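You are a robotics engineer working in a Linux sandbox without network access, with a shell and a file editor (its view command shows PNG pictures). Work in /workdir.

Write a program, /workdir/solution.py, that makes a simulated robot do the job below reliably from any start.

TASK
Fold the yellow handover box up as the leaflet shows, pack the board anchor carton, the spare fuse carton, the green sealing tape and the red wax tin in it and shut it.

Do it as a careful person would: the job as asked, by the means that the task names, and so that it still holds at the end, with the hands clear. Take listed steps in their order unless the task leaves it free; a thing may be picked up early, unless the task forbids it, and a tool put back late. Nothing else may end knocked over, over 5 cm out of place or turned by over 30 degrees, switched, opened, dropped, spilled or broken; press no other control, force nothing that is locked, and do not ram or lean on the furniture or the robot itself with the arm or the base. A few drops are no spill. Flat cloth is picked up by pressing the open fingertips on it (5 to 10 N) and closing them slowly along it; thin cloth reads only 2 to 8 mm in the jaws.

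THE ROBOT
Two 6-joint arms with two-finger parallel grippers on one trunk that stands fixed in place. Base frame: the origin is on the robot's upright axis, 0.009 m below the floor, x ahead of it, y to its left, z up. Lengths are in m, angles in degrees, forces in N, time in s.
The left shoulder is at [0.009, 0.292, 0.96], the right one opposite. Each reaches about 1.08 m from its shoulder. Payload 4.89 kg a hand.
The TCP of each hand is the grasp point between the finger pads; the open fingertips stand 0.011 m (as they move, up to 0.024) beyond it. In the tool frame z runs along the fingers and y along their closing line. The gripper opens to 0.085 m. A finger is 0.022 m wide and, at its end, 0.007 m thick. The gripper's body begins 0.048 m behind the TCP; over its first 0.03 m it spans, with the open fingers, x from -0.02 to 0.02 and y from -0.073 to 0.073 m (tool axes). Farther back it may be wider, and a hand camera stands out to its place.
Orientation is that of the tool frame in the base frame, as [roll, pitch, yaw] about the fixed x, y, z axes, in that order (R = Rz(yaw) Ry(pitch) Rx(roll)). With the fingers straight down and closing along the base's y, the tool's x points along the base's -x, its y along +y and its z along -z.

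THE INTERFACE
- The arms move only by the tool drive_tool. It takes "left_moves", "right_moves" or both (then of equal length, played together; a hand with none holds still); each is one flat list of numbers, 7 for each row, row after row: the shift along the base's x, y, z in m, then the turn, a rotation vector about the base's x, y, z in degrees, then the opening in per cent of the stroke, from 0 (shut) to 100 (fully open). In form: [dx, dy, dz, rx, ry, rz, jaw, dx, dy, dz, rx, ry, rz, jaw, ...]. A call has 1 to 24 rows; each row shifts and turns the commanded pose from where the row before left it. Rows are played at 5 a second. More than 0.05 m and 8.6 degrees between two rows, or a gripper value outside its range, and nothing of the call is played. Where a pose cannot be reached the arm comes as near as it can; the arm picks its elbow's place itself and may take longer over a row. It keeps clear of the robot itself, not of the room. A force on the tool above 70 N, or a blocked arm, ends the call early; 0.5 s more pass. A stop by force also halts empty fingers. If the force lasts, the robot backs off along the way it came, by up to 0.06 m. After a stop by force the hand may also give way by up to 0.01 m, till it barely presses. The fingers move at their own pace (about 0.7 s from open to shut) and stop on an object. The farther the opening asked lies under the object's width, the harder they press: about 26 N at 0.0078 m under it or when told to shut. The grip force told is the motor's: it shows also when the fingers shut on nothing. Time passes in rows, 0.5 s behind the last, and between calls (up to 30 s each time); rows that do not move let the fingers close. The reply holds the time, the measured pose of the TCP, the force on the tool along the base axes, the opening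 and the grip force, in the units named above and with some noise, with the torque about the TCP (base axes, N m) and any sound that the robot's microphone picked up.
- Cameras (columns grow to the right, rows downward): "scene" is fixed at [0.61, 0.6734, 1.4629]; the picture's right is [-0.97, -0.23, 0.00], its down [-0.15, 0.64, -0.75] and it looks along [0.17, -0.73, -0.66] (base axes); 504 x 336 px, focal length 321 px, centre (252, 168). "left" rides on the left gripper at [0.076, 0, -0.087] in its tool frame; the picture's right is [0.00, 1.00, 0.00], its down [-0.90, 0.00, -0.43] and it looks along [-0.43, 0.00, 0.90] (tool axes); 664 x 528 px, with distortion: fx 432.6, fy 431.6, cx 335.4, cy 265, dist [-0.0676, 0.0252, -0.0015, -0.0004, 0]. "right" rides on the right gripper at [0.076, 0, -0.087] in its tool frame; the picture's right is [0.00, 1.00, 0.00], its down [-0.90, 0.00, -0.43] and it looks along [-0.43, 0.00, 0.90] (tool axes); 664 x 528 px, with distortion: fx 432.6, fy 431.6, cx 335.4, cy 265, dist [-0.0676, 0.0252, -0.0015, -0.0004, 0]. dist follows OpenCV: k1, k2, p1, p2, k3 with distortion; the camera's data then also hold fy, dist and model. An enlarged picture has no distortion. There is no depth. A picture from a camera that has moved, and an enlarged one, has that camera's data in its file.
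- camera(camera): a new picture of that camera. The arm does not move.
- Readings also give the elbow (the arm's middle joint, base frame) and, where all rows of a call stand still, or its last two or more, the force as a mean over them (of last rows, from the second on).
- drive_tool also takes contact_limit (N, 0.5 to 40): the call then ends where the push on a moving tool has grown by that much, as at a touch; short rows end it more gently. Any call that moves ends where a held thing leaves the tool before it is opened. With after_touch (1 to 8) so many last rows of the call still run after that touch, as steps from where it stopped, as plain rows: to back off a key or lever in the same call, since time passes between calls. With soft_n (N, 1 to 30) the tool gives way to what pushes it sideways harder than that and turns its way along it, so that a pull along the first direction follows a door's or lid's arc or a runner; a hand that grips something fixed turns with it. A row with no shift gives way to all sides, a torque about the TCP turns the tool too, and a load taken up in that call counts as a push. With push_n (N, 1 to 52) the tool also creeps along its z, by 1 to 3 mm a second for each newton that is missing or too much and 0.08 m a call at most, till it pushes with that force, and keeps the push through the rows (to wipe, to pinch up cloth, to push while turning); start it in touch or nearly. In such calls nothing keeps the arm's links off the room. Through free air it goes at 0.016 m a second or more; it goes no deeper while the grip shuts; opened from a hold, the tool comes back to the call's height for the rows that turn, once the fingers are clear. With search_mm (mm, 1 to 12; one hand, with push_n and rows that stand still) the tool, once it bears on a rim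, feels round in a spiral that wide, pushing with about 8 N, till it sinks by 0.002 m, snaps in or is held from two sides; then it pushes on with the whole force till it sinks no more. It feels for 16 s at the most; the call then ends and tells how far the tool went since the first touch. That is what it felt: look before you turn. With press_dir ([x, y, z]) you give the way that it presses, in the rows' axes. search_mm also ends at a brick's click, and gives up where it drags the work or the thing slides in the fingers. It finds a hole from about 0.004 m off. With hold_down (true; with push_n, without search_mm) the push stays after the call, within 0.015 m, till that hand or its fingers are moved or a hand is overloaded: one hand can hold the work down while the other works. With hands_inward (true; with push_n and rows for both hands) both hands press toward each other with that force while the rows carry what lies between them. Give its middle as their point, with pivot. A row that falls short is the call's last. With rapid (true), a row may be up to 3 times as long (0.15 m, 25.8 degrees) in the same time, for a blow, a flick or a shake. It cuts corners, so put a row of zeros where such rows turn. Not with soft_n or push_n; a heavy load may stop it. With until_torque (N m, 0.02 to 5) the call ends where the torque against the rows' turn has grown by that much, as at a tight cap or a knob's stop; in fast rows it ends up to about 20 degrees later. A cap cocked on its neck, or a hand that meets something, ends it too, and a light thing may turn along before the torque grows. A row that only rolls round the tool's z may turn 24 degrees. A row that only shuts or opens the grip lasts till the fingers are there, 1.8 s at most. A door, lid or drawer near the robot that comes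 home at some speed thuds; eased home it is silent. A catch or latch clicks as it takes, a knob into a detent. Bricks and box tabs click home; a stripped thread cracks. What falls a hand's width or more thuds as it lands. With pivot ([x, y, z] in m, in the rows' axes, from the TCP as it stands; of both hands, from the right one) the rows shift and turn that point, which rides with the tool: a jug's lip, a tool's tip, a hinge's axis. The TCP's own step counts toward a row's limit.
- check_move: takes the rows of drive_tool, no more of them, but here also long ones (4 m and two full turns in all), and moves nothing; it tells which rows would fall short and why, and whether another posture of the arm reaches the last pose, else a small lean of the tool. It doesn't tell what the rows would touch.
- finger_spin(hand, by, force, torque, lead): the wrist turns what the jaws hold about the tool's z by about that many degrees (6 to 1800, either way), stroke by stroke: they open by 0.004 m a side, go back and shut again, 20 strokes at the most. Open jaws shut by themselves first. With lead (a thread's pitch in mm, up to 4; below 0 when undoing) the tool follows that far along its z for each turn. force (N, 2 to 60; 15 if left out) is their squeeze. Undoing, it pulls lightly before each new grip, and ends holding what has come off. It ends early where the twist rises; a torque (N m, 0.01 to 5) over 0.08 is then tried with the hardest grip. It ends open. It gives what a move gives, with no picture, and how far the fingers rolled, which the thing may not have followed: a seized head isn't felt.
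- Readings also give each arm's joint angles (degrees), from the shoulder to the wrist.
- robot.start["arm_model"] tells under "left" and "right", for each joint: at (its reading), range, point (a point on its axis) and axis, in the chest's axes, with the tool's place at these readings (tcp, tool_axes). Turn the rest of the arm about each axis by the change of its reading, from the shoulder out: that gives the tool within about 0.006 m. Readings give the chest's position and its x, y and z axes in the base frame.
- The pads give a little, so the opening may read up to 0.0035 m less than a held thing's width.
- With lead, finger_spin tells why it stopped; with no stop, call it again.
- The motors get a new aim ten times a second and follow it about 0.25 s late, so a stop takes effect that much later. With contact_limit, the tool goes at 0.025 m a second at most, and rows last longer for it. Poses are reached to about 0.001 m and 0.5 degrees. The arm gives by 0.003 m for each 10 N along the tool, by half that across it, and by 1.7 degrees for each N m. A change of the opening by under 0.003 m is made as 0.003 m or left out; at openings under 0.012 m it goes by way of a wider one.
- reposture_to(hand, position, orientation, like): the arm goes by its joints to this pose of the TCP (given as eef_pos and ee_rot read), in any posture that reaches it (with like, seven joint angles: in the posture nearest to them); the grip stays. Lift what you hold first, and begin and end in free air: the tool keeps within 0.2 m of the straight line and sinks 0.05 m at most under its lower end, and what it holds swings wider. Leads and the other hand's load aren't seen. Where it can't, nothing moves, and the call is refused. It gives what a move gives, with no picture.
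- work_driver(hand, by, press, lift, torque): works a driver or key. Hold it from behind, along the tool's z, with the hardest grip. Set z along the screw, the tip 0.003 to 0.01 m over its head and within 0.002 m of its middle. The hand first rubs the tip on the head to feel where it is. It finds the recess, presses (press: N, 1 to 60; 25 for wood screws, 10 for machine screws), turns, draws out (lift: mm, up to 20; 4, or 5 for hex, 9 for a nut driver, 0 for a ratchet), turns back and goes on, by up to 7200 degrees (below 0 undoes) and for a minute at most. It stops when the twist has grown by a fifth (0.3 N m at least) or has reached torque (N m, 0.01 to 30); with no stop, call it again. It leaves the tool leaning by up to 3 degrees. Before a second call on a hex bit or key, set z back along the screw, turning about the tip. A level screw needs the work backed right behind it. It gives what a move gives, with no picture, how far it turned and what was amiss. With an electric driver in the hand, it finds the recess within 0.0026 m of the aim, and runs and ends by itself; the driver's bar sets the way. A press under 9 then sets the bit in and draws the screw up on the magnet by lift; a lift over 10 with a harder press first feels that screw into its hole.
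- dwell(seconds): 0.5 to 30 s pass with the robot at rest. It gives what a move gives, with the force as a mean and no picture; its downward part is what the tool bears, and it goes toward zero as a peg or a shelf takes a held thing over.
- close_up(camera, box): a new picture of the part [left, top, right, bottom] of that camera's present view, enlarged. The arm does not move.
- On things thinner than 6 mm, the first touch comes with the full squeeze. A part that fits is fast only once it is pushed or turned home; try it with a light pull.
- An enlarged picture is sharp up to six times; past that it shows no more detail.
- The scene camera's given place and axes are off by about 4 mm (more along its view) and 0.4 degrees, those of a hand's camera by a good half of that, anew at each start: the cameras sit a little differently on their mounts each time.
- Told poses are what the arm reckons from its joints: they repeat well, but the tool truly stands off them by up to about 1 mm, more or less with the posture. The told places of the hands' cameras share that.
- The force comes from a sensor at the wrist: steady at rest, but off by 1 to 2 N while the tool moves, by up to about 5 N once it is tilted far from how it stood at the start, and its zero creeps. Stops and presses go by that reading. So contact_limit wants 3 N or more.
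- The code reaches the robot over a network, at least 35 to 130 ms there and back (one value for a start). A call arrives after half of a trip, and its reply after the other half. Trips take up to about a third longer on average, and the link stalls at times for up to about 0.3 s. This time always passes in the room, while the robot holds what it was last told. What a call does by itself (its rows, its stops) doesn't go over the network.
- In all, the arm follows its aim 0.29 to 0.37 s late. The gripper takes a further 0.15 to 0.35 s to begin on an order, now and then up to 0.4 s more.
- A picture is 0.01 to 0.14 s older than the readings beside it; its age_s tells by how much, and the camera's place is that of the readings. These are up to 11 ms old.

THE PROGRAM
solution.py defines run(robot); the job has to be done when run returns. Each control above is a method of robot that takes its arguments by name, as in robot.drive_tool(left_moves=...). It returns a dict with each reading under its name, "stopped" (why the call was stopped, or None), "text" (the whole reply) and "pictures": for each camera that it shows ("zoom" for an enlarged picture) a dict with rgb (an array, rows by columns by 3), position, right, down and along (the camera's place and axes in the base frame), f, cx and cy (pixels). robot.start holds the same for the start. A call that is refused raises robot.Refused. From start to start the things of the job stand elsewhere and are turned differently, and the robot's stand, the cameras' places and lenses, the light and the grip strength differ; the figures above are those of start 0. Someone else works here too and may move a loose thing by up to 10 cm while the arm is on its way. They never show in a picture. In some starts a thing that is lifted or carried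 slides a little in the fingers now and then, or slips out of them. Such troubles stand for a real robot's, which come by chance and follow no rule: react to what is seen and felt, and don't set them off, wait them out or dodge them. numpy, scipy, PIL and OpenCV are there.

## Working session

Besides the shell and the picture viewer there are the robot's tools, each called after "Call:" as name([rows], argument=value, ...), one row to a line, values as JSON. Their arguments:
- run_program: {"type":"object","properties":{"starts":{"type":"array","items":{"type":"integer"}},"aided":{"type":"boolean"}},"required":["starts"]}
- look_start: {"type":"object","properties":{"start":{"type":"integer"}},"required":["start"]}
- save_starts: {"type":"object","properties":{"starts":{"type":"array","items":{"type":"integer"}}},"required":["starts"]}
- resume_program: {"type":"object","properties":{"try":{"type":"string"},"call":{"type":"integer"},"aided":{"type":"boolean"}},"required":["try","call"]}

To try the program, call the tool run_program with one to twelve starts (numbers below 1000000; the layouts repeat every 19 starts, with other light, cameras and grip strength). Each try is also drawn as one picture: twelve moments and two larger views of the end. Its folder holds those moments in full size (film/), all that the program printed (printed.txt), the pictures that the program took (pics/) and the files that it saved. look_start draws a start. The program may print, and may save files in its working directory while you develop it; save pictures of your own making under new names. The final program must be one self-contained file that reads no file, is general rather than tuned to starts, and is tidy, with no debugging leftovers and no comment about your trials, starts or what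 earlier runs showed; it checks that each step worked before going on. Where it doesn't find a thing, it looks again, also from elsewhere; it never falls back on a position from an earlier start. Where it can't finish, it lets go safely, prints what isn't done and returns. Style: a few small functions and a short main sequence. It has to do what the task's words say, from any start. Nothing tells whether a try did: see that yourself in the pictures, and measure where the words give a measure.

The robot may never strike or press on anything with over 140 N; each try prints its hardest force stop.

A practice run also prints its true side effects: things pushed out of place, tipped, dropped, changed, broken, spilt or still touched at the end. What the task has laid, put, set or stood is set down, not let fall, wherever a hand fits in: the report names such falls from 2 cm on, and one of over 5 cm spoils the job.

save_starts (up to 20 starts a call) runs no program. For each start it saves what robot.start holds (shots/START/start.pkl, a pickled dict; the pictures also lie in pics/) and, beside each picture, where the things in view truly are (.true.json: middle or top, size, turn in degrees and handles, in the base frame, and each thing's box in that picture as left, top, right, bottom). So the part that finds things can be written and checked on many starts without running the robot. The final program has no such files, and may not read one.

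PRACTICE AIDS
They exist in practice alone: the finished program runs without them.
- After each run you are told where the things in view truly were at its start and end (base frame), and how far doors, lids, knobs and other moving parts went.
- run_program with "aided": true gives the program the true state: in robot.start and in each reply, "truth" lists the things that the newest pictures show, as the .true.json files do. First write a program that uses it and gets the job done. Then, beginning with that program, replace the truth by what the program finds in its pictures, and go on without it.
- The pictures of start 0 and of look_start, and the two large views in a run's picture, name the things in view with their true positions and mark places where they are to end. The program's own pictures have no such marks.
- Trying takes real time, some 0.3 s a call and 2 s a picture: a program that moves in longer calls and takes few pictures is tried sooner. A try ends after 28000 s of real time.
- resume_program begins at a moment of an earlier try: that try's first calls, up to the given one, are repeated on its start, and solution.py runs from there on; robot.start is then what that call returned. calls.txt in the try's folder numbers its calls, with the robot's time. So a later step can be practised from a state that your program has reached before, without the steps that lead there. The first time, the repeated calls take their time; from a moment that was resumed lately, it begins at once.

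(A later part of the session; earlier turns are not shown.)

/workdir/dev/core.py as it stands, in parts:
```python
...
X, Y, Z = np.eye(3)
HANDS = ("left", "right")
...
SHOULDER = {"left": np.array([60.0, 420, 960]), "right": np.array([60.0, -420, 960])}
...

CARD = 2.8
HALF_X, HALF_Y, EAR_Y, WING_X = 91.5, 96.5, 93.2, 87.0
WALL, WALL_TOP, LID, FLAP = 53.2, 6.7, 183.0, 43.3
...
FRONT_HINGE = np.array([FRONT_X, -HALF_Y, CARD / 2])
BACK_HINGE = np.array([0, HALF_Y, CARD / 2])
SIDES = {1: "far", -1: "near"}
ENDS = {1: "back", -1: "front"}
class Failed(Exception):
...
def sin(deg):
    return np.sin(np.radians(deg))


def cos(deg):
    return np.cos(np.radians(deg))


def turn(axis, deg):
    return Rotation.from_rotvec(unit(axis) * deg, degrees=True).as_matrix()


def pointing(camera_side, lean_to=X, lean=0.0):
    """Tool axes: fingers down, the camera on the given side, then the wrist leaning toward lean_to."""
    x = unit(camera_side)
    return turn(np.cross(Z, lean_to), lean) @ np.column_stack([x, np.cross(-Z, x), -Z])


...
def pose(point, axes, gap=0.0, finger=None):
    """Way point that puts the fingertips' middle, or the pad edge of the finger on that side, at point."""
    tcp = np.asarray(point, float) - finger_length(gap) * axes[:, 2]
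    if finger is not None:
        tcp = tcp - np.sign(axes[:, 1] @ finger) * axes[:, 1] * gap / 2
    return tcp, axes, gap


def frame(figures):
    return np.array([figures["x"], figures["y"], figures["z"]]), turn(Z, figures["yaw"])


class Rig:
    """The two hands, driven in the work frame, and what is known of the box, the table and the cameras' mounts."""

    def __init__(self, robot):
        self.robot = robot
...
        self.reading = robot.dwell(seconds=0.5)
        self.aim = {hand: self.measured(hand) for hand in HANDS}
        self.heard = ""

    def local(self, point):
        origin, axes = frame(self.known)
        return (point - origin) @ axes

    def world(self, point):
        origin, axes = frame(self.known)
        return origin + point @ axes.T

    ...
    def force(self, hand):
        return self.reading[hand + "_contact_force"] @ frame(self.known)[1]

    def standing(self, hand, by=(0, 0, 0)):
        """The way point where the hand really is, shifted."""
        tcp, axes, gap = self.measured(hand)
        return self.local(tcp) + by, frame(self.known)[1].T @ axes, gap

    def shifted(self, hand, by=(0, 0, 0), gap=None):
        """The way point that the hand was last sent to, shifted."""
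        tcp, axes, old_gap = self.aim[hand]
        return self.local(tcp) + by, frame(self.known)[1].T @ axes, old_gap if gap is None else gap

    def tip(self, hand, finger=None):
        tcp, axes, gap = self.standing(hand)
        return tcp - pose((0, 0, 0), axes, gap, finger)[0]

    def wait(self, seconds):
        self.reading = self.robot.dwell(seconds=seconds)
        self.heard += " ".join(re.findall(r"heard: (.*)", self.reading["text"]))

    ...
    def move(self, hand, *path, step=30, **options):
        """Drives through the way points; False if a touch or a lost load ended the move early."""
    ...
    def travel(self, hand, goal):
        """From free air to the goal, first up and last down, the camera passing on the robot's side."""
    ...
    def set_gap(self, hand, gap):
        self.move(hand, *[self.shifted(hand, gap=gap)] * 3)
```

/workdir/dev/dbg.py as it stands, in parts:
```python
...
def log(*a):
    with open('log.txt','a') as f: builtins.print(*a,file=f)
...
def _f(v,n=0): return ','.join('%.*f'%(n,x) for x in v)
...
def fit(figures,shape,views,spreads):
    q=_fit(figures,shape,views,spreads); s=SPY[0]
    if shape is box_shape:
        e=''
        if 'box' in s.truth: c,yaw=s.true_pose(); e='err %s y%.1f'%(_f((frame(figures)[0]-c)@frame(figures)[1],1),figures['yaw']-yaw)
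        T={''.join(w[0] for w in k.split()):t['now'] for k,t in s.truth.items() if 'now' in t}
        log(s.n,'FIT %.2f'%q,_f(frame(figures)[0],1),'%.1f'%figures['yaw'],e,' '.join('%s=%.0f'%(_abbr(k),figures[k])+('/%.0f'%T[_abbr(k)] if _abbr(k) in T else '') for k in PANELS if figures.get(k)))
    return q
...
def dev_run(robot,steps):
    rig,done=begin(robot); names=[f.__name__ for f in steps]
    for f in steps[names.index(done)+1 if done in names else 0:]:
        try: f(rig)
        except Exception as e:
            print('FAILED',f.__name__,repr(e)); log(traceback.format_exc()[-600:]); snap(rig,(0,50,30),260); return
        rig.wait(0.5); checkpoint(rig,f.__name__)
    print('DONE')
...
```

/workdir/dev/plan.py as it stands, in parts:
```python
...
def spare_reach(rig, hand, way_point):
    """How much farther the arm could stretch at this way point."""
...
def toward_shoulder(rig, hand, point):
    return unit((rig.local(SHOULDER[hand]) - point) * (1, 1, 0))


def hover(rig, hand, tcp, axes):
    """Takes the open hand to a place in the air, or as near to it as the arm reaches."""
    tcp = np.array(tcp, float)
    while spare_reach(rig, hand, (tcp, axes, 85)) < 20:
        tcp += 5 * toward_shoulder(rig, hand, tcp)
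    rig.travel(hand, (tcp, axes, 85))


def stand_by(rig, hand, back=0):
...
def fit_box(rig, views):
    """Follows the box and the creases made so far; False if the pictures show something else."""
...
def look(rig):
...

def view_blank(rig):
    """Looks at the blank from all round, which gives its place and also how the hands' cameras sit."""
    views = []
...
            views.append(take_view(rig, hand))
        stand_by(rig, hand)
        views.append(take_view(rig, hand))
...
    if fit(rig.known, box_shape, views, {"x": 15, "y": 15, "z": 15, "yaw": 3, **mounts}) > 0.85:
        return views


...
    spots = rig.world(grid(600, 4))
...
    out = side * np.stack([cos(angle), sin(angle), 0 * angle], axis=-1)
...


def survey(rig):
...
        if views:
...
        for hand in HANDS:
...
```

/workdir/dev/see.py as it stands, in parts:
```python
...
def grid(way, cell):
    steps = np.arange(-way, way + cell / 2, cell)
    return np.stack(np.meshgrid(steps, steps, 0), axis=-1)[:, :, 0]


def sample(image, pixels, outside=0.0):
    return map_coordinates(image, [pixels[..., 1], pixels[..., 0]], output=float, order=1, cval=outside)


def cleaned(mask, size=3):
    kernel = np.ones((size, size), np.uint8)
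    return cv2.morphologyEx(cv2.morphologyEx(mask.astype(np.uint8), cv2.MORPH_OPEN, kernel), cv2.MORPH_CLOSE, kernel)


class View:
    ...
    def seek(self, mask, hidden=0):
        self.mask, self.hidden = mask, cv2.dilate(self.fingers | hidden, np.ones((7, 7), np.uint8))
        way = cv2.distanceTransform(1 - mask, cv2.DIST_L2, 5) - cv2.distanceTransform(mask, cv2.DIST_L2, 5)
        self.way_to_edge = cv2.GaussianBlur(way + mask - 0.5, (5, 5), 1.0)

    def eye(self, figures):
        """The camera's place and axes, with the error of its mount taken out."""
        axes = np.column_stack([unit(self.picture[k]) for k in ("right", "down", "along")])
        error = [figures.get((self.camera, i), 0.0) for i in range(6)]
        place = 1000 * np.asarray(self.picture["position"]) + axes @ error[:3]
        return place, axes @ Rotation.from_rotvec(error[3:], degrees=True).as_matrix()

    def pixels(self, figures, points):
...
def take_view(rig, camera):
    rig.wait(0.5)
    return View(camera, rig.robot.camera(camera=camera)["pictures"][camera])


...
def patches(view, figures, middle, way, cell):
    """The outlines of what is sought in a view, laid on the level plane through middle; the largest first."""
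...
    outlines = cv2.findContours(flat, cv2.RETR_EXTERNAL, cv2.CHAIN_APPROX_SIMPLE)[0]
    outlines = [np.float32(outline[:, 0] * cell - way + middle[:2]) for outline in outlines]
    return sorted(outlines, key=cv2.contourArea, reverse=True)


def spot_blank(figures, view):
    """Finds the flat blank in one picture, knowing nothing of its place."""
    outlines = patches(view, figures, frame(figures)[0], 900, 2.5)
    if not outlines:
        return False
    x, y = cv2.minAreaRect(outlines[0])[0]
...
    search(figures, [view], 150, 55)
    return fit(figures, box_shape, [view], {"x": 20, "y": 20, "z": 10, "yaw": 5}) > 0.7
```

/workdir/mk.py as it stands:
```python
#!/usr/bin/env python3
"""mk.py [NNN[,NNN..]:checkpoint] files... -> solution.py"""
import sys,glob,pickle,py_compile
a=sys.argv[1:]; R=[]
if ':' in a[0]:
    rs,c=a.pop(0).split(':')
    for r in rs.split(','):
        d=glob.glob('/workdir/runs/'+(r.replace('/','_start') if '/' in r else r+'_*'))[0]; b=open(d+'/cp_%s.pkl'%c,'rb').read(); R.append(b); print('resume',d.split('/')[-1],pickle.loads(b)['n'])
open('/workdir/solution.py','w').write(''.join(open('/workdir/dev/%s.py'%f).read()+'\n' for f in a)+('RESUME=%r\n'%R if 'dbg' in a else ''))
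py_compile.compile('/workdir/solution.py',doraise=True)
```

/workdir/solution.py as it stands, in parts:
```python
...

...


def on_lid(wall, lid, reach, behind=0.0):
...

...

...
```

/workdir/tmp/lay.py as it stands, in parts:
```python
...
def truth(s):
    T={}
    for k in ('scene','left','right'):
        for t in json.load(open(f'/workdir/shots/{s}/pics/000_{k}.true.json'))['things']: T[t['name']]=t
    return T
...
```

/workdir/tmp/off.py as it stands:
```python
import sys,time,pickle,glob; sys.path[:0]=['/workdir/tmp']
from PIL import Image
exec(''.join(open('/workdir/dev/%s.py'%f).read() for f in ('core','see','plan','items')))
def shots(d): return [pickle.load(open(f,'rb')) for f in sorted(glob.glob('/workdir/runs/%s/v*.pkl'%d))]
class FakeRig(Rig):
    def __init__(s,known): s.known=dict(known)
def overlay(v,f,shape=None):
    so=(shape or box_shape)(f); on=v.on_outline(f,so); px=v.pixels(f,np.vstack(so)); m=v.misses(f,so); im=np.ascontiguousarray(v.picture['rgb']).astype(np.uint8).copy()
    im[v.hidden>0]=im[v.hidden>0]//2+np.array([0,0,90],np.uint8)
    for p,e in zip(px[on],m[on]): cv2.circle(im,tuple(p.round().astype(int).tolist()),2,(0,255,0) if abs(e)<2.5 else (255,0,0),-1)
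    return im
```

View /workdir/tmp/m.png

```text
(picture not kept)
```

```bash
cd /workdir && python3 - <<'E'
p='/workdir/dev/see.py'; s=open(p).read()
s=s.replace('''    flat = cleaned(sample(view.mask, view.pixels(figures, middle + grid(way, cell))) > 0.5)
''','''    flat = np.uint8(sample(view.mask, view.pixels(figures, middle + grid(way, cell))) > 0.5)
    for change, size in ((cv2.MORPH_CLOSE, 5), (cv2.MORPH_OPEN, 5), (cv2.MORPH_CLOSE, 17)):
        flat = cv2.morphologyEx(flat, change, cv2.getStructuringElement(cv2.MORPH_ELLIPSE, (size, size)))
''')
s=s.replace("np.array([700, 0, TABLE_GUESS]), 900, 5)","np.array([700, 0, TABLE_GUESS]), 900, 2.5)")
open(p,'w').write(s)
p='/workdir/dev/plan.py'; s=open(p).read()
s=s[:s.index('def view_blank')]+'''def view_blank(rig):
    """Looks at the blank from all round, which gives its place and also how the hands' cameras sit."""
    views = []
    stand_by(rig, "left")
    for hand, stations in (("right", ((-60, -140, -Y), (-60, 0, Y))), ("left", ((0, 60, -Y), (60, 60, -X), (-60, 200, Y)))):
        for x, y, camera_side in stations:
            hover(rig, hand, (x, y, 260), pointing(camera_side))
            views.append(take_view(rig, hand))
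        stand_by(rig, hand)
        views.append(take_view(rig, hand))
    mounts = {(hand, i): 4 if i < 3 else 0.3 for hand in HANDS for i in range(6)}
    if fit(rig.known, box_shape, views, {"x": 15, "y": 15, "z": 15, "yaw": 3, **mounts}) > 0.85:
        return views


def table_border(rig, views, side):
    """Points on the straight line where the bare table ends on that side of the blank, and the way off it."""
    spots = rig.world(grid(600, 4))
    seen = np.array([1 - sample(view.fingers, view.pixels(rig.known, spots), 1) for view in views])
    wood = np.array([sample(np.minimum(view.yellow, 0.2), view.pixels(rig.known, spots)) for view in views])
    wood = np.where(seen.any(axis=0), (wood * seen).sum(axis=0) / (seen.sum(axis=0) + 1e-9), np.nan)
    angle, way, along = np.meshgrid(np.arange(-45, 46), np.arange(100, 420, 4), np.arange(-400, 400, 10), indexing="ij")
    out = side * np.stack([cos(angle), sin(angle), 0 * angle], axis=-1)
    lines = out * way[..., None] + np.cross(Z, out) * along[..., None]
    inner, outer = (sample(wood, (lines + step * out + 600) / 4, np.nan) for step in (-6, 6))
    contrast = np.nan_to_num(inner - outer)
    best = np.unravel_index(contrast.sum(axis=2).argmax(), contrast.shape[:2])
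    marked = np.convolve(contrast[best], np.ones(5), "same")
    return rig.world(lines[best][marked >= 0.4 * marked.max()]), frame(rig.known)[1] @ -out[best][0]


def survey(rig):
    """find the box and the spares"""
    for camera in ("scene", "scene", "left", "right", "scene"):
        views = spot_blank(rig.known, take_view(rig, camera)) and view_blank(rig)
        if views:
            rig.table_edge, rig.leaflet = table_border(rig, views, -1), table_border(rig, views, 1)[0]
            return find_items(rig, ITEMS)
        rig.known = dict(FIRST_GUESS)
        for hand in HANDS:
            stand_by(rig, hand, 70)
    raise Failed("the flat box is not to be seen")

'''
open(p,'w').write(s)
p='/workdir/dev/core.py'; s=open(p).read()
s=s.replace('TABLE_GUESS = 745.0\n','FIRST_GUESS = {"x": 750.0, "y": 0.0, "z": 745.0, "yaw": 0.0}\n')
s=s.replace('''        self.known = {"x": 0.0, "y": 0.0, "z": TABLE_GUESS, "yaw": 0.0}
''','''        self.known = dict(FIRST_GUESS)
        self.table_edge, self.leaflet, self.items = None, None, {}
''')
s=s.replace('"""The two hands, driven in the work frame, and what is known of the box and of the cameras\' mounts."""','"""The two hands, driven in the work frame, and what is known of the box, the table and the cameras\' mounts."""')
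open(p,'w').write(s)
p='/workdir/dev/see.py'; s=open(p).read()
s=s.replace("np.array([700, 0, TABLE_GUESS]), 900","frame(figures)[0], 900").replace("figures.update(x=x, y=y - 85, z=TABLE_GUESS, yaw=0.0)","figures.update(x=x, y=y - 85)")
open(p,'w').write(s)
E
cat > dev/items.py <<'E'
# ---------------------------------------------------------------- finding the spares

class Item(NamedTuple):
    name: str
    length: float
    width: float
    hue: float | None
    colour_height: float
    berth: tuple


ITEMS = (Item("red wax tin", 52, 52, 352, 17, (-42, 41)),
         Item("spare fuse carton", 68, 42, None, 10, (32, 41)),
         Item("board anchor carton", 75, 46, 225, 10, (-30, -31)),
         Item("green sealing tape", 50, 50, 130, 10, (43, -31)))
BOARD = 12


def colour_mask(view, item):
    hue, saturation, value = cv2.cvtColor(view.rgb, cv2.COLOR_RGB2HSV).transpose(2, 0, 1)
    if item.hue is None:
        mask = (value < 0.6 * np.median(value)) & (value * (saturation - 0.15) < 9)
    else:
        mask = (abs((hue - item.hue + 180) % 360 - 180) < (18 if item.hue > 300 else 35)) & (value * (saturation - 0.2) > 10)
    return np.uint8(mask & (view.fingers == 0))


def spot_item(rig, view, item, level):
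    """Notes the foot and the long axis of the item, if the view shows it whole, taking it to stand at that level."""
    view.seek(colour_mask(view, item))
    foot = rig.known["z"] + level
    found = []
    for outline in patches(view, rig.known, np.append(view.eye(rig.known)[0][:2], foot + item.colour_height), 450, 1.5):
        (x, y), sizes, angle = cv2.minAreaRect(outline)
        misfit = abs(max(sizes) - item.length - 3) + abs(min(sizes) - item.width - 3)
        if misfit < 22 and off_table_edge(rig, np.array([x, y, 0])) > 0:
            found.append((misfit, x, y, angle + 90 * (sizes[1] > sizes[0])))
    if found:
        _, x, y, angle = min(found)
        rig.items[item.name] = np.array([x, y, foot]), turn(Z, angle) @ X
    return bool(found)


def off_table_edge(rig, point):
    edge, inward = rig.table_edge
    return (point - edge[0]) @ inward


def find_items(rig, items):
    """Looks where the items were last seen, then along the table and into the box, till all are found."""
    inward = rig.table_edge[1]
    start = rig.world(0 * Z) - off_table_edge(rig, rig.world(0 * Z)) * inward
    spots = [rig.items[item.name][0] for item in items if item.name in rig.items]
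    spots += [start + deep * inward + aside * np.cross(inward, Z) for aside in (420, 250, 600) for deep in (240, 130, 350)]
    for spot in [*spots, rig.world(0 * Z)]:
        side = toward_shoulder(rig, "right", rig.local(spot))
        hover(rig, "right", rig.local(spot) * (1, 1, 0) + 50 * side + 240 * Z, pointing(side, side, 10))
        view = take_view(rig, "right")
        items = [item for item in items if not spot_item(rig, view, item, BOARD)]
        if not items:
            return
    raise Failed(f"the {items[0].name} is not to be seen")

E
cat > dev/hold.py <<'E'
# ---------------------------------------------------------------- holding and sliding the box

def touch_card(rig, hand, point, axes, gap=0):
    """Sets the fingertips on the flat card at point; gives the force of the free hand, or None if they land elsewhere."""
    spot = np.array([*point, CARD])
    rig.travel(hand, pose(spot + 70 * Z, axes, gap))
    if rig.move(hand, pose(spot + 14 * Z, axes, gap), step=5, contact_limit=6):
        free = rig.force(hand)
        if not rig.move(hand, pose(spot - 8 * Z, axes, gap), step=2, contact_limit=4):
            return free


def bear_down(rig, hand, free, force):
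    for share in (0.4, 0.8, 1, 1):
        excess = rig.force(hand) - free - share * force * Z
        rig.move(hand, rig.shifted(hand, excess * (0.3, 0.3, 0.5)), step=4)
    rig.move(hand, *[rig.shifted(hand)] * 3, push_n=force, press_dir=[0, 0, -1], hold_down=True)


def let_go(rig, hand):
    rig.move(hand, (*rig.standing(hand, 2 * Z)[:2], rig.aim[hand][2]), step=8)
    rig.move(hand, rig.shifted(hand, 100 * Z))


def hold_down(rig, hand, point, axes, force=42):
    """Pins the card to the table at point, and has the other hand see that the box lies as thought."""
    for attempt in range(3):
        free = touch_card(rig, hand, point, axes)
        if free is not None:
            bear_down(rig, hand, free, force)
            if fit_box(rig, [take_view(rig, OTHER[hand])]) and np.linalg.norm(rig.tip(hand)[:2] - point) < 8:
                return
        let_go(rig, hand)
        look(rig)
    raise Failed("the box could not be held down")


def best_shift(rig, tasks, supported, footprint):
    """The shortest slide after which each task is in some hand's reach and the box lies on the table, clear of all else."""
    shifts = grid(260, 5).reshape(-1, 3)
    margins = [np.max([spare_reach(rig, hand, (tcp + shifts, axes, gap)) for hand in hands], axis=0)
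               for hands, (tcp, axes, gap) in tasks]
    margins += [off_table_edge(rig, rig.world(shifts + (*point, 0))) for point in supported]
    things = [(point, 20) for point in rig.leaflet] + [(foot, 68) for foot, _ in rig.items.values()]
    for point, radius in things:
        for start, end, half in footprint:
            outside = abs(rig.local(point) - shifts - (start + end) / 2 * Y)[:, :2] - (half, (end - start) / 2)
            margins.append(np.linalg.norm(outside.clip(0), axis=1) + outside.max(axis=1).clip(None, 0) - radius)
    worst = np.min(margins, axis=0)
    if worst[len(shifts) // 2] > min(worst.max() - 4, 10):
        return 0 * Z
    return shifts[np.argmax(np.minimum(worst, 25) - 0.05 * np.linalg.norm(shifts, axis=1))]


def slide_box(rig, *needs):
    """Draws the box over the table under a fingertip, till it lies as best_shift wants it."""
    for attempt in range(4):
        look(rig)
        shift = best_shift(rig, *needs)
        if np.linalg.norm(shift) < 8:
            return
        if touch_card(rig, "left", (0, 20), pointing(-X, -X, 12)) is not None:
            rig.move("left", rig.shifted("left", -7 * Z), step=3)
            rig.move("left", rig.shifted("left", shift), step=12)
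            rig.known["x"], rig.known["y"], _ = rig.world(rig.tip("left") - 20 * Y)
        let_go(rig, "left")
    look(rig)

E
cat > dev/fold.py <<'E'
# ---------------------------------------------------------------- folding

def swing(hinge, out, radius, angle, behind=0.0):
    """The point of a panel that is folded up by angle about its hinge; behind is the way off its outer side."""
    return hinge + radius * (cos(angle) * out + sin(angle) * Z) + behind * (sin(angle) * out - cos(angle) * Z)


def expect(rig, low, high, *creases):
    for name in creases:
        if not low < rig.known[name] < high:
            raise Failed(f"the {name} stands at {rig.known[name]:.0f} degrees")


def pry_up(rig, hand, axes, hinge, out, width, to, press=10, give=0.0):
    """Lifts a flat panel by pressing one pad against its edge and going along that edge's arc."""
    def at(radius, angle=0, up=0.0):
        return pose(swing(hinge, out, radius - give * min(angle / 25, 1), angle) + (up - CARD / 2) * Z, axes, 85, out)

    for attempt in range(4):
        rig.travel(hand, at(width + 7, up=70))
        rig.move(hand, at(width + 7, up=7))
        free = rig.force(hand)
        rig.move(hand, at(width + 7, up=-2.5), step=3)
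        level = rig.tip(hand, out)[2]
        rig.move(hand, at(width + 7, up=level - 2), at(width - 0.45 * press, up=level - 2), step=3)
        radius = (rig.tip(hand, out) - hinge) @ out - 0.45 * press
        rig.move(hand, at(radius, up=level - 1))
        for angle in (4, *np.linspace(10, to, 6)):
            rig.move(hand, at(radius, angle - 3, level - 0.5), at(radius, angle, level - 0.5), step=max(3, width / 40))
            pressure = (rig.force(hand) - free) @ (cos(angle) * out + sin(angle) * Z)
            if pressure < 2:
                break
            radius -= np.clip((press - pressure) * 0.25, -1.5, 1.5)
        else:
            rig.wait(2)
            rig.move(hand, at(width + 12, to), step=4)
            return
        press += 2
    raise Failed("a panel could not be lifted")


def bend_over(rig, hand, axes, hinge, out, width, to):
    """Pushes a half raised panel over to that angle and lets it spring back slowly; False if it was not felt."""
    def at(angle):
        if angle < 95:
            point = swing(hinge, out, width, angle, CARD / 2) + 12 * axes[:, 2]
        else:
            point = swing(hinge, out, width - 12, angle, CARD / 2)
        return pose(point, axes, 85, out)

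    outside = hinge + (width + 8) * out
    rig.move(hand, pose(outside + width * Z, axes, 85, out), pose(outside + 4 * Z, axes, 85, out))
    free = rig.force(hand)
    rig.move(hand, *[at(a) for a in np.linspace(20, to, 20)], step=12)
    rig.wait(4)
    felt = np.linalg.norm(rig.force(hand) - free) > 2
    rig.move(hand, *[at(a) for a in np.linspace(to, 45, 12)], pose(outside + 75 * Z, axes, 85, out))
    return felt


def fold_panel(rig, camera_side, hinge, out, width, to):
    axes = pointing(camera_side, out, 6)
    hinge = np.array([*hinge, CARD / 2])
    for attempt in range(2):
        pry_up(rig, "left", axes, hinge, out, width, 55)
        if bend_over(rig, "left", axes, hinge, out, width, to):
            return
    raise Failed("a panel could not be bent over")


def fold_ear(rig, hand, side, end):
    """Grips an ear and turns it round its hinge, with the side wall leaning out so that the ear clears the floor."""
    def at(angle, gap=0, lean=7, away=(0, 0, 0)):
        along = cos(angle) * end * Y - sin(angle) * side * X
        point = turn(side * Y, lean) @ (40 * along + 26 * Z) + (side * HALF_X, end * EAR_Y, CARD / 2)
        return *pose(point + away, pointing(side * along, side * X, lean))[:2], gap

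    beside = 24 * side * X
    for attempt in range(2):
        rig.travel(hand, at(0, 85, 0, beside - 10 * Z))
        rig.move(hand, at(0, 30, 4, beside / 3), at(0, 8), at(0), at(0), at(0), step=5)
        held = holds_card(rig, hand) and rig.move(hand, *[at(a) for a in np.linspace(0, 140, 20)])
        if held:
            rig.wait(4)
            rig.move(hand, *[at(a) for a in np.linspace(140, 82, 9)], at(82, lean=1))
        rig.set_gap(hand, 25)
        rig.move(hand, rig.shifted(hand, 60 * Z))
        if held:
            rig.known.update({f"{SIDES[side]} {ENDS[end]} ear": 81, f"{SIDES[side]} side": 88})
            return
    raise Failed("an ear could not be held")


def holds_card(rig, hand):
    return 1 < rig.gap(hand) < 7


def place_blank(rig):
    """bring the blank within reach"""
    def upright(x, y):
        return pose((x, y, 60), pointing(-X))

    tasks = [(["left"], upright(133, 45)), (["left"], upright(128, 133)), (HANDS, upright(128, -133)),
             (["right"], upright(FRONT_X, -65))]
    slide_box(rig, tasks, [(-80, -80), (-80, 80), (-20, -185)], [(-152, 310, 143), (-215, 376, 85)])


def raise_sides(rig):
    """raise the sides"""
    hold_down(rig, "right", (0, -50), pointing(-X, -Y, 40))
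    for side, where in SIDES.items():
        fold_panel(rig, Y, (side * HALF_X, 45), side * X, 52, 176)
        rig.known.update({f"{where} side": 93, f"{where} back ear": -43, f"{where} front ear": -43})
    stand_by(rig, "left")
    if not fit_box(rig, [take_view(rig, "left")]):
        raise Failed("the sides do not stand")
    expect(rig, 70, 115, "far side", "near side")


def turn_ears_in(rig):
    """turn the ears in"""
    for side in SIDES:
        fold_ear(rig, "left", side, 1)
    let_go(rig, "right")
    look(rig)
    hand = max(HANDS, key=lambda each: spare_reach(rig, each, pose((128, -133, 60), pointing(-X))))
    if hand == "left":
        hold_down(rig, "right", (-20, -185), pointing(-X, -Y, 30), 25)
    else:
        hold_down(rig, "left", (0, 50), pointing(-X, Y, 40))
    for side in SIDES:
        fold_ear(rig, hand, side, -1)
    stand_by(rig, hand)
    let_go(rig, OTHER[hand])
    look(rig)
    expect(rig, 75, 100, "far side", "near side")

E
cat > dev/front.py <<'E'
def inner_wall(wall, top, inner, reach, behind=0.0):
    """A point of the inner wall, for the angles of the front wall's three creases."""
    fold = swing(swing(FRONT_HINGE, -Y, WALL, wall), -Y, WALL_TOP, wall + top)
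    return swing(fold, -Y, reach, wall + top + inner, behind)


def grip_inner_wall(wall, top, inner, gap=0):
    return pose(inner_wall(wall, top, inner, 28), pointing(-X, Y, wall + top + inner - 90), gap)


def straddle(inside, outside):
    """Way point with one fingertip on each of two points, astride a corner of the box."""
    span = inside - outside
    out = -np.sign(span[1]) * Y
    return pose(outside, pointing(-X, out, np.degrees(np.arctan2(span[2], abs(span[1])))), np.linalg.norm(span), out)


def raise_front(rig):
    """raise the front wall"""
    def scoop(angle, radius=110, depth=22):
        return pose(swing(FRONT_HINGE, -Y, radius, angle) + depth * leaning[:, 2], leaning, 55, -Y)

    leaning = pointing(-X, -Y, 25)
    hold_down(rig, "left", (0, 0), pointing(-X, Y, 40))
    for attempt in range(2):
        pry_up(rig, "right", pointing(-X, -Y, 6), FRONT_HINGE, -Y, 109.5, 45, press=9, give=2.5)
        rig.move("right", scoop(45, 125, 0), scoop(25, 125, 10), scoop(13, 120))
        rig.move("right", *[scoop(a) for a in np.linspace(13, 57, 8)], step=10)
        rig.move("right", grip_inner_wall(51, 7, 7, 20), *[grip_inner_wall(51, 7, 7)] * 5, step=5)
        if holds_card(rig, "right"):
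            rig.move("right", grip_inner_wall(70, 5, 7), grip_inner_wall(88, 3, 7), step=8)
            return
    raise Failed("the front wall could not be taken hold of")


def crease_inner_wall(rig):
    """Bends the inner wall over while the front wall is laid back, so that it does not catch the ears."""
    for angles in (((70, 5, 7), (51, 7, 7), (25, 10, 35), (4, 11, 85)), ((35, 5, 60), (70, 0, 30))):
        rig.move("right", *[grip_inner_wall(*each) for each in angles], step=8)
        rig.wait(3)
        if not holds_card(rig, "right"):
            raise Failed("the inner wall slipped out")
    rig.move("right", grip_inner_wall(37, 0, 48), *[grip_inner_wall(37, 0, 48, 30)] * 3)
    rig.move("right", rig.shifted("right", 40 * Z))


def roll_front(rig):
    """roll the front wall over the ears"""
    def outside(z):
        return np.array([FRONT_X, -HALF_Y - CARD / 2, z])

    crease_inner_wall(rig)
    span = inner_wall(90, 4, 66, 38, 3) - outside(41)
    tips = [inner_wall(wall, 2, inner, 38, 3) for wall, inner in ((37, 48), (52, 56), (70, 62), (90, 68))]
    rig.move("right", *[straddle(tip, tip - span) for tip in (tips[0] + (0, -35, 60), tips[0] + (0, -25, 0))])
    rig.move("right", *[straddle(tip, tip - span) for tip in tips], step=6)
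    for top, inner, z in ((10, 80, 41), (15, 95, 38), (25, 105, 33), (40, 110, 26), (55, 110, 20), (70, 110, 18)):
        if rig.force("right")[2] > 35:
            raise Failed("the inner wall jams")
        tcp, axes, gap = straddle(inner_wall(90, top, inner, 38, 1.4), outside(z))
        rig.move("right", *[(tcp, axes, max(gap, 14))] * 2, step=4)


def lock_front(rig):
    """lock the tabs of the front wall"""
    def thumb(z):
        return pose((62, -92 - (z - 56) / 5, z), pointing(Y, Y, 12))

    rig.move("right", pose((FRONT_X, -EAR_Y, 20), pointing(-X, -X, 30), 14), step=6)
    let_go(rig, "left")
    rig.travel("left", thumb(72))
    free, rig.heard = rig.force("left"), ""
    for gap in (14, 9.5, 8.5, 10, 0):
        rig.set_gap("right", 14)
        rig.set_gap("right", gap)
        for z in range(54, 25, -4):
            rig.move("left", thumb(z), step=3)
            if (rig.force("left") - free)[2] > (30 if gap == 14 else 42):
                break
        rig.wait(3)
        rig.move("left", thumb(72), step=5)
        if "click" in rig.heard:
            break
    stand_by(rig, "left")
    rig.set_gap("right", 40)
    rig.move("right", rig.shifted("right", 70 * Z))
    if "click" not in rig.heard:
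        raise Failed("the tabs did not click")
    rig.known.update({"front": 90, "wall top": 88, "inner wall": 92, "far front ear": 90, "near front ear": 90})

E
cat > dev/lid.py <<'E'
def on_lid(wall, lid, reach, behind=0.0):
    return swing(swing(BACK_HINGE, Y, WALL, wall), Y, reach, wall + lid, behind)


def on_flap(wall, lid, flap, reach, behind=0.0):
    return swing(on_lid(wall, lid, LID), Y, reach, wall + lid + flap, behind)


def place_tray(rig):
    """bring the lid within reach"""
    tasks = [(["right"], pose((12, 132, 60), HOLDING)), (["right"], pose((40, 41, 60), pointing(-X, -X, 12))),
             (["left"], pose((118, 290, 60), pointing(-X))), (["left"], pose((0, 150, 300), pointing(-X)))]
    slide_box(rig, tasks, [(-80, -80), (-80, 80), (-40, 290)], [(-105, 376, 95), (150, 310, 140)])
    expect(rig, 80, 100, "front")


def raise_back(rig):
    """raise the back wall"""
    def scoop(angle, radius=length, depth=25):
        return pose(swing(BACK_HINGE, Y, radius, angle, CARD / 2) + depth * leaning[:, 2], leaning, 85, Y)

    hold_down(rig, "right", (10, 0), HOLDING)
    pry_up(rig, "left", pointing(-X, Y, 6), BACK_HINGE, Y, length, 40, press=8, give=1)
    rig.move("left", scoop(30, length + 20, 0), scoop(15, length + 18, 10), scoop(6, length + 14))
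    rig.move("left", *[scoop(a) for a in np.linspace(6, 90, 15)], step=20)
    rig.wait(3)
    rig.move("left", *[scoop(a) for a in np.linspace(90, 30, 8)], scoop(30, length + 50))
    rig.known["back"] = 38
    let_go(rig, "right")
    look(rig)
    expect(rig, 20, 70, "back")


def pin_lid(rig):
    """fold the wings and the flap"""
    def pin(share):
        point = on_lid(share * rig.known["back"], 0, 25, -CARD / 2) + (12, 0, 5)
        return pose(point, HOLDING, 85, Y)

    rig.travel("right", pin(1.2))
    free = rig.force("right")
    rig.move("right", *[pin(share) for share in np.linspace(1, 0, 8)], step=5)
    bear_down(rig, "right", free, 45)
    rig.known.update(back=0, lid=0)
    stand_by(rig, "left")
    if not fit_box(rig, [take_view(rig, "left")]):
        raise Failed("the lid does not lie flat")


def fold_wings(rig):
    """fold the wings and the flap"""
    for side, where in SIDES.items():
        fold_panel(rig, Y, (side * WING_X, 290), side * X, 42.5, 175)
        rig.known[f"{where} wing"] = 97
    fold_panel(rig, -X, (0, HALF_Y + WALL + LID), Y, FLAP, 98)
    rig.known.update(flap=54, back=25, lid=1)
    stand_by(rig, "left")
    let_go(rig, "right")
    look(rig)

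E
sed -i 's/^    def scoop(angle, radius=length, depth=25):/    length, leaning = WALL + LID + FLAP, pointing(-X, Y, 15)\n\n&/' dev/lid.py
python3 - <<'E'
p='/workdir/dev/core.py'; s=open(p).read()
s=s.replace('HANDS = ("left", "right")\n','HANDS = ("left", "right")\nOTHER = {"left": "right", "right": "left"}\n')
s=s.replace('FRONT_HINGE = np.array([0,','FRONT_X = -18.0\nFRONT_HINGE = np.array([FRONT_X,')
open(p,'w').write(s)
p='/workdir/dev/lid.py'; s=open(p).read()
open(p,'w').write('HOLDING = pointing(-X, -X, 25)\n\n\n'+s)
E
cat > dev/y2.py <<'E'
def run(robot): dev_run(robot,[survey,place_blank,raise_sides,turn_ears_in,raise_front,roll_front,lock_front,place_tray,raise_back,pin_lid,fold_wings])
E
cat >> dev/dbg.py <<'E'
_best=best_shift
def best_shift(rig,*a):
    s=_best(rig,*a); log('SHIFT',_f(s),'reach',[round(float(max(spare_reach(rig,h,(w[0]+s,*w[1:])) for h in hs))) for hs,w in a[0]],'edge',[round(float(off_table_edge(rig,rig.world(s+(*p,0))))) for p in a[1]]); return s
_spot=spot_item
def spot_item(rig,view,item,level):
    ok=_spot(rig,view,item,level); t=rig.robot.truth.get(item.name); e=''
    if ok:
        f,d=rig.items[item.name]; e=_f(rig.local(f))
        if t: e+=' err %s a%.0f'%(_f(f-np.array([*t['centre'][:2],t['foot_top_z'][0]])*1000,1),(np.degrees(np.arctan2(d[1],d[0]))-t['yaw']+90)%180-90)
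    log(rig.robot.n,'ITEM',item.name,ok,e); return ok
E
./mk.py core see plan items hold fold front lid dbg y2
```

```text
(no output)
```

Call:
run_program(starts=[7,14], aided=true)

```text
start 7: the program ran to its end; ended at 311 s after 177 calls; force stops 0; side effects: none; picture: runs/037_start7/film.png
truly, at the start (base frame, m): yellow handover box middle [0.736, 0.188, 0.739], turned 10.0 degrees; board anchor carton middle [0.86, -0.182, 0.76], turned -172.0 degrees; yellow handover box inside top [0.735, 0.189, 0.741], turned 10.0 degrees; spare fuse carton middle [0.942, -0.078, 0.76], turned -166.0 degrees; green sealing tape middle [0.844, -0.097, 0.759], turned -169.0 degrees; red wax tin middle [0.958, -0.163, 0.76], turned -169.0 degrees; yellow handover box lid middle [0.695, 0.426, 0.739], turned to 0.0 degrees (shut 90.0, open 0.0); yellow handover box back wall middle [0.715, 0.309, 0.739], turned to -0.0 degrees (shut 90.0, open 0.0); yellow handover box left lid wing middle [0.588, 0.411, 0.739], turned to 0.0 degrees (shut 90.0, open 0.0); yellow handover box left back ear middle [0.599, 0.289, 0.739], turned to 0.0 degrees (shut 90.0, open 0.0); yellow handover box right lid wing middle [0.801, 0.447, 0.739], turned to 0.0 degrees (shut 90.0, open 0.0); yellow handover box lid flap middle [0.676, 0.537, 0.739], turned to 0.0 degrees (shut 90.0, open 0.0); yellow handover box right back ear middle [0.831, 0.328, 0.739], turned to 0.0 degrees (shut 90.0, open 0.0); yellow handover box left front ear middle [0.64, 0.047, 0.739], turned to -0.0 degrees (shut 90.0, open 0.0); yellow handover box left side middle [0.619, 0.168, 0.739], turned to 0.0 degrees (shut 90.0, open 0.0); yellow handover box inner wall middle [0.766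, 0.008, 0.739], turned to -0.0 degrees (shut 90.0, open 0.0)
truly, at the end (base frame, m): yellow handover box middle [0.737, 0.187, 0.739], turned 9.0 degrees; board anchor carton middle [0.86, -0.182, 0.76], turned -172.0 degrees; yellow handover box inside top [0.737, 0.189, 0.741], turned 9.0 degrees; spare fuse carton middle [0.942, -0.078, 0.76], turned -166.0 degrees; green sealing tape middle [0.844, -0.097, 0.759], turned -169.0 degrees; red wax tin middle [0.958, -0.163, 0.76], turned -169.0 degrees; yellow handover box left front ear middle [0.691, 0.081, 0.766], turned to 80.9 degrees (shut 90.0, open 0.0); yellow handover box left lid wing middle [0.592, 0.412, 0.739], turned to 0.0 degrees (shut 90.0, open 0.0); yellow handover box inner wall middle [0.767, 0.007, 0.739], turned to 0.1 degrees (shut 90.0, open 0.0); yellow handover box lid middle [0.699, 0.425, 0.739], turned to 0.1 degrees (shut 90.0, open 0.0); yellow handover box wall top middle [0.762, 0.036, 0.739], turned to -0.1 degrees (shut 90.0, open 0.0); yellow handover box front wall middle [0.757, 0.066, 0.739], turned to 0.1 degrees (shut 90.0, open 0.0); yellow handover box lid flap middle [0.681, 0.537, 0.739], turned to 0.0 degrees (shut 90.0, open 0.0); yellow handover box left back ear middle [0.66, 0.274, 0.766], turned to 80.7 degrees (shut 90.0, open 0.0); yellow handover box right front ear middle [0.815, 0.101, 0.766], turned to 81.2 degrees (shut 90.0, open 0.0); yellow handover box back wall middle [0.718, 0.309, 0.739], turned to -0.2 degrees (shut 90.0, open 0.0)
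truly, parts that move: yellow handover box lid turns from 90 (shut) to 0 (open) degrees: 0 at the start, 0 to 0.2 on the way, 0.1 at the end; yellow handover box back wall turns from 90 (shut) to 0 (open) degrees: -0 at the start, -0.7 to 0.3 on the way, -0.2 at the end; yellow handover box left lid wing turns from 90 (shut) to 0 (open) degrees: 0 at the start, 0 to 0 on the way, 0 at the end; yellow handover box left back ear turns from 90 (shut) to 0 (open) degrees: 0 at the start, -78.8 to 139.8 on the way, 80.7 at the end; yellow handover box right lid wing turns from 90 (shut) to 0 (open) degrees: 0 at the start, 0 to 0 on the way, 0 at the end; yellow handover box lid flap turns from 90 (shut) to 0 (open) degrees: 0 at the start, 0 to 0 on the way, 0 at the end; yellow handover box right back ear turns from 90 (shut) to 0 (open) degrees: 0 at the start, -74.8 to 140.8 on the way, 81.3 at the end; yellow handover box left front ear turns from 90 (shut) to 0 (open) degrees: -0 at the start, -78.8 to 140 on the way, 80.9 at the end
FAILED turn_ears_in Failed('the near side stands at 103 degrees')

start 14: the program ran to its end; ended at 682 s after 374 calls; force stops 0; side effects: none; picture: runs/037_start14/film.png
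truly, at the start (base frame, m): yellow handover box middle [0.825, -0.033, 0.746], turned 5.0 degrees; board anchor carton middle [0.886, -0.405, 0.767], turned -62.0 degrees; yellow handover box inside top [0.825, -0.031, 0.747], turned 5.0 degrees; spare fuse carton middle [0.761, -0.363, 0.766], turned -56.0 degrees; green sealing tape middle [0.812, -0.449, 0.766], turned -59.0 degrees; red wax tin middle [0.835, -0.319, 0.766], turned -59.0 degrees; yellow handover box left back ear middle [0.698, 0.08, 0.746], turned to 0.0 degrees (shut 90.0, open 0.0); yellow handover box left side middle [0.707, -0.042, 0.746], turned to 0.0 degrees (shut 90.0, open 0.0); yellow handover box left lid wing middle [0.698, 0.203, 0.746], turned to 0.0 degrees (shut 90.0, open 0.0); yellow handover box back wall middle [0.815, 0.09, 0.746], turned to -0.0 degrees (shut 90.0, open 0.0); yellow handover box left front ear middle [0.717, -0.164, 0.746], turned to -0.0 degrees (shut 90.0, open 0.0); spares board middle [0.824, -0.384, 0.75], turned -59.0 degrees; yellow handover box lid middle [0.806, 0.208, 0.746], turned to 0.0 degrees (shut 90.0, open 0.0); yellow handover box front wall middle [0.835, -0.155, 0.746], turned to -0.0 degrees (shut 90.0, open 0.0)
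truly, at the end (base frame, m): yellow handover box middle [0.744, -0.002, 0.746], turned 0.0 degrees; board anchor carton middle [0.886, -0.405, 0.767], turned -62.0 degrees; yellow handover box inside top [0.744, 0.0, 0.748], turned 0.0 degrees; spare fuse carton middle [0.761, -0.363, 0.766], turned -56.0 degrees; red wax tin middle [0.835, -0.319, 0.766], turned -59.0 degrees; yellow handover box wall top middle [0.744, -0.096, 0.8], turned to 81.9 degrees (shut 90.0, open 0.0); yellow handover box front wall middle [0.744, -0.099, 0.773], turned to 89.5 degrees (shut 90.0, open 0.0); yellow handover box inner wall middle [0.744, -0.092, 0.774], turned to 97.2 degrees (shut 90.0, open 0.0); yellow handover box lid flap middle [0.744, 0.347, 0.795], turned to 1.2 degrees (shut 90.0, open 0.0); yellow handover box left side middle [0.653, -0.002, 0.773], turned to 90.2 degrees (shut 90.0, open 0.0); spares board middle [0.824, -0.384, 0.75], turned -59.0 degrees; yellow handover box left lid wing middle [0.636, 0.24, 0.769], turned to 0.0 degrees (shut 90.0, open 0.0); yellow handover box right side middle [0.836, -0.002, 0.773], turned to 90.2 degrees (shut 90.0, open 0.0); yellow handover box lid middle [0.744, 0.237, 0.768], turned to 13.7 degrees (shut 90.0, open 0.0); yellow handover box left back ear middle [0.682, 0.096, 0.772], turned to 80.8 degrees (shut 90.0, open 0.0); yellow handover box right lid wing middle [0.852, 0.24, 0.769], turned to 0.1 degrees (shut 90.0, open 0.0)
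truly, parts that move: yellow handover box left back ear turns from 90 (shut) to 0 (open) degrees: 0 at the start, -76.9 to 140 on the way, 80.8 at the end; yellow handover box left side turns from 90 (shut) to 0 (open) degrees: 0 at the start, 0 to 160.5 on the way, 90.2 at the end; yellow handover box left lid wing turns from 90 (shut) to 0 (open) degrees: 0 at the start, 0 to 0 on the way, 0 at the end; yellow handover box back wall turns from 90 (shut) to 0 (open) degrees: -0 at the start, -0 to 0.3 on the way, -0 at the end; yellow handover box left front ear turns from 90 (shut) to 0 (open) degrees: -0 at the start, -76.9 to 140.1 on the way, 89.6 at the end; yellow handover box lid turns from 90 (shut) to 0 (open) degrees: 0 at the start, 0 to 21.5 on the way, 13.7 at the end; yellow handover box front wall turns from 90 (shut) to 0 (open) degrees: -0 at the start, -0 to 90.5 on the way, 89.5 at the end; yellow handover box lid flap turns from 90 (shut) to 0 (open) degrees: 0 at the start, 0 to 4.4 on the way, 1.2 at the end
FAILED raise_back Failed('the back stands at 11 degrees')
```

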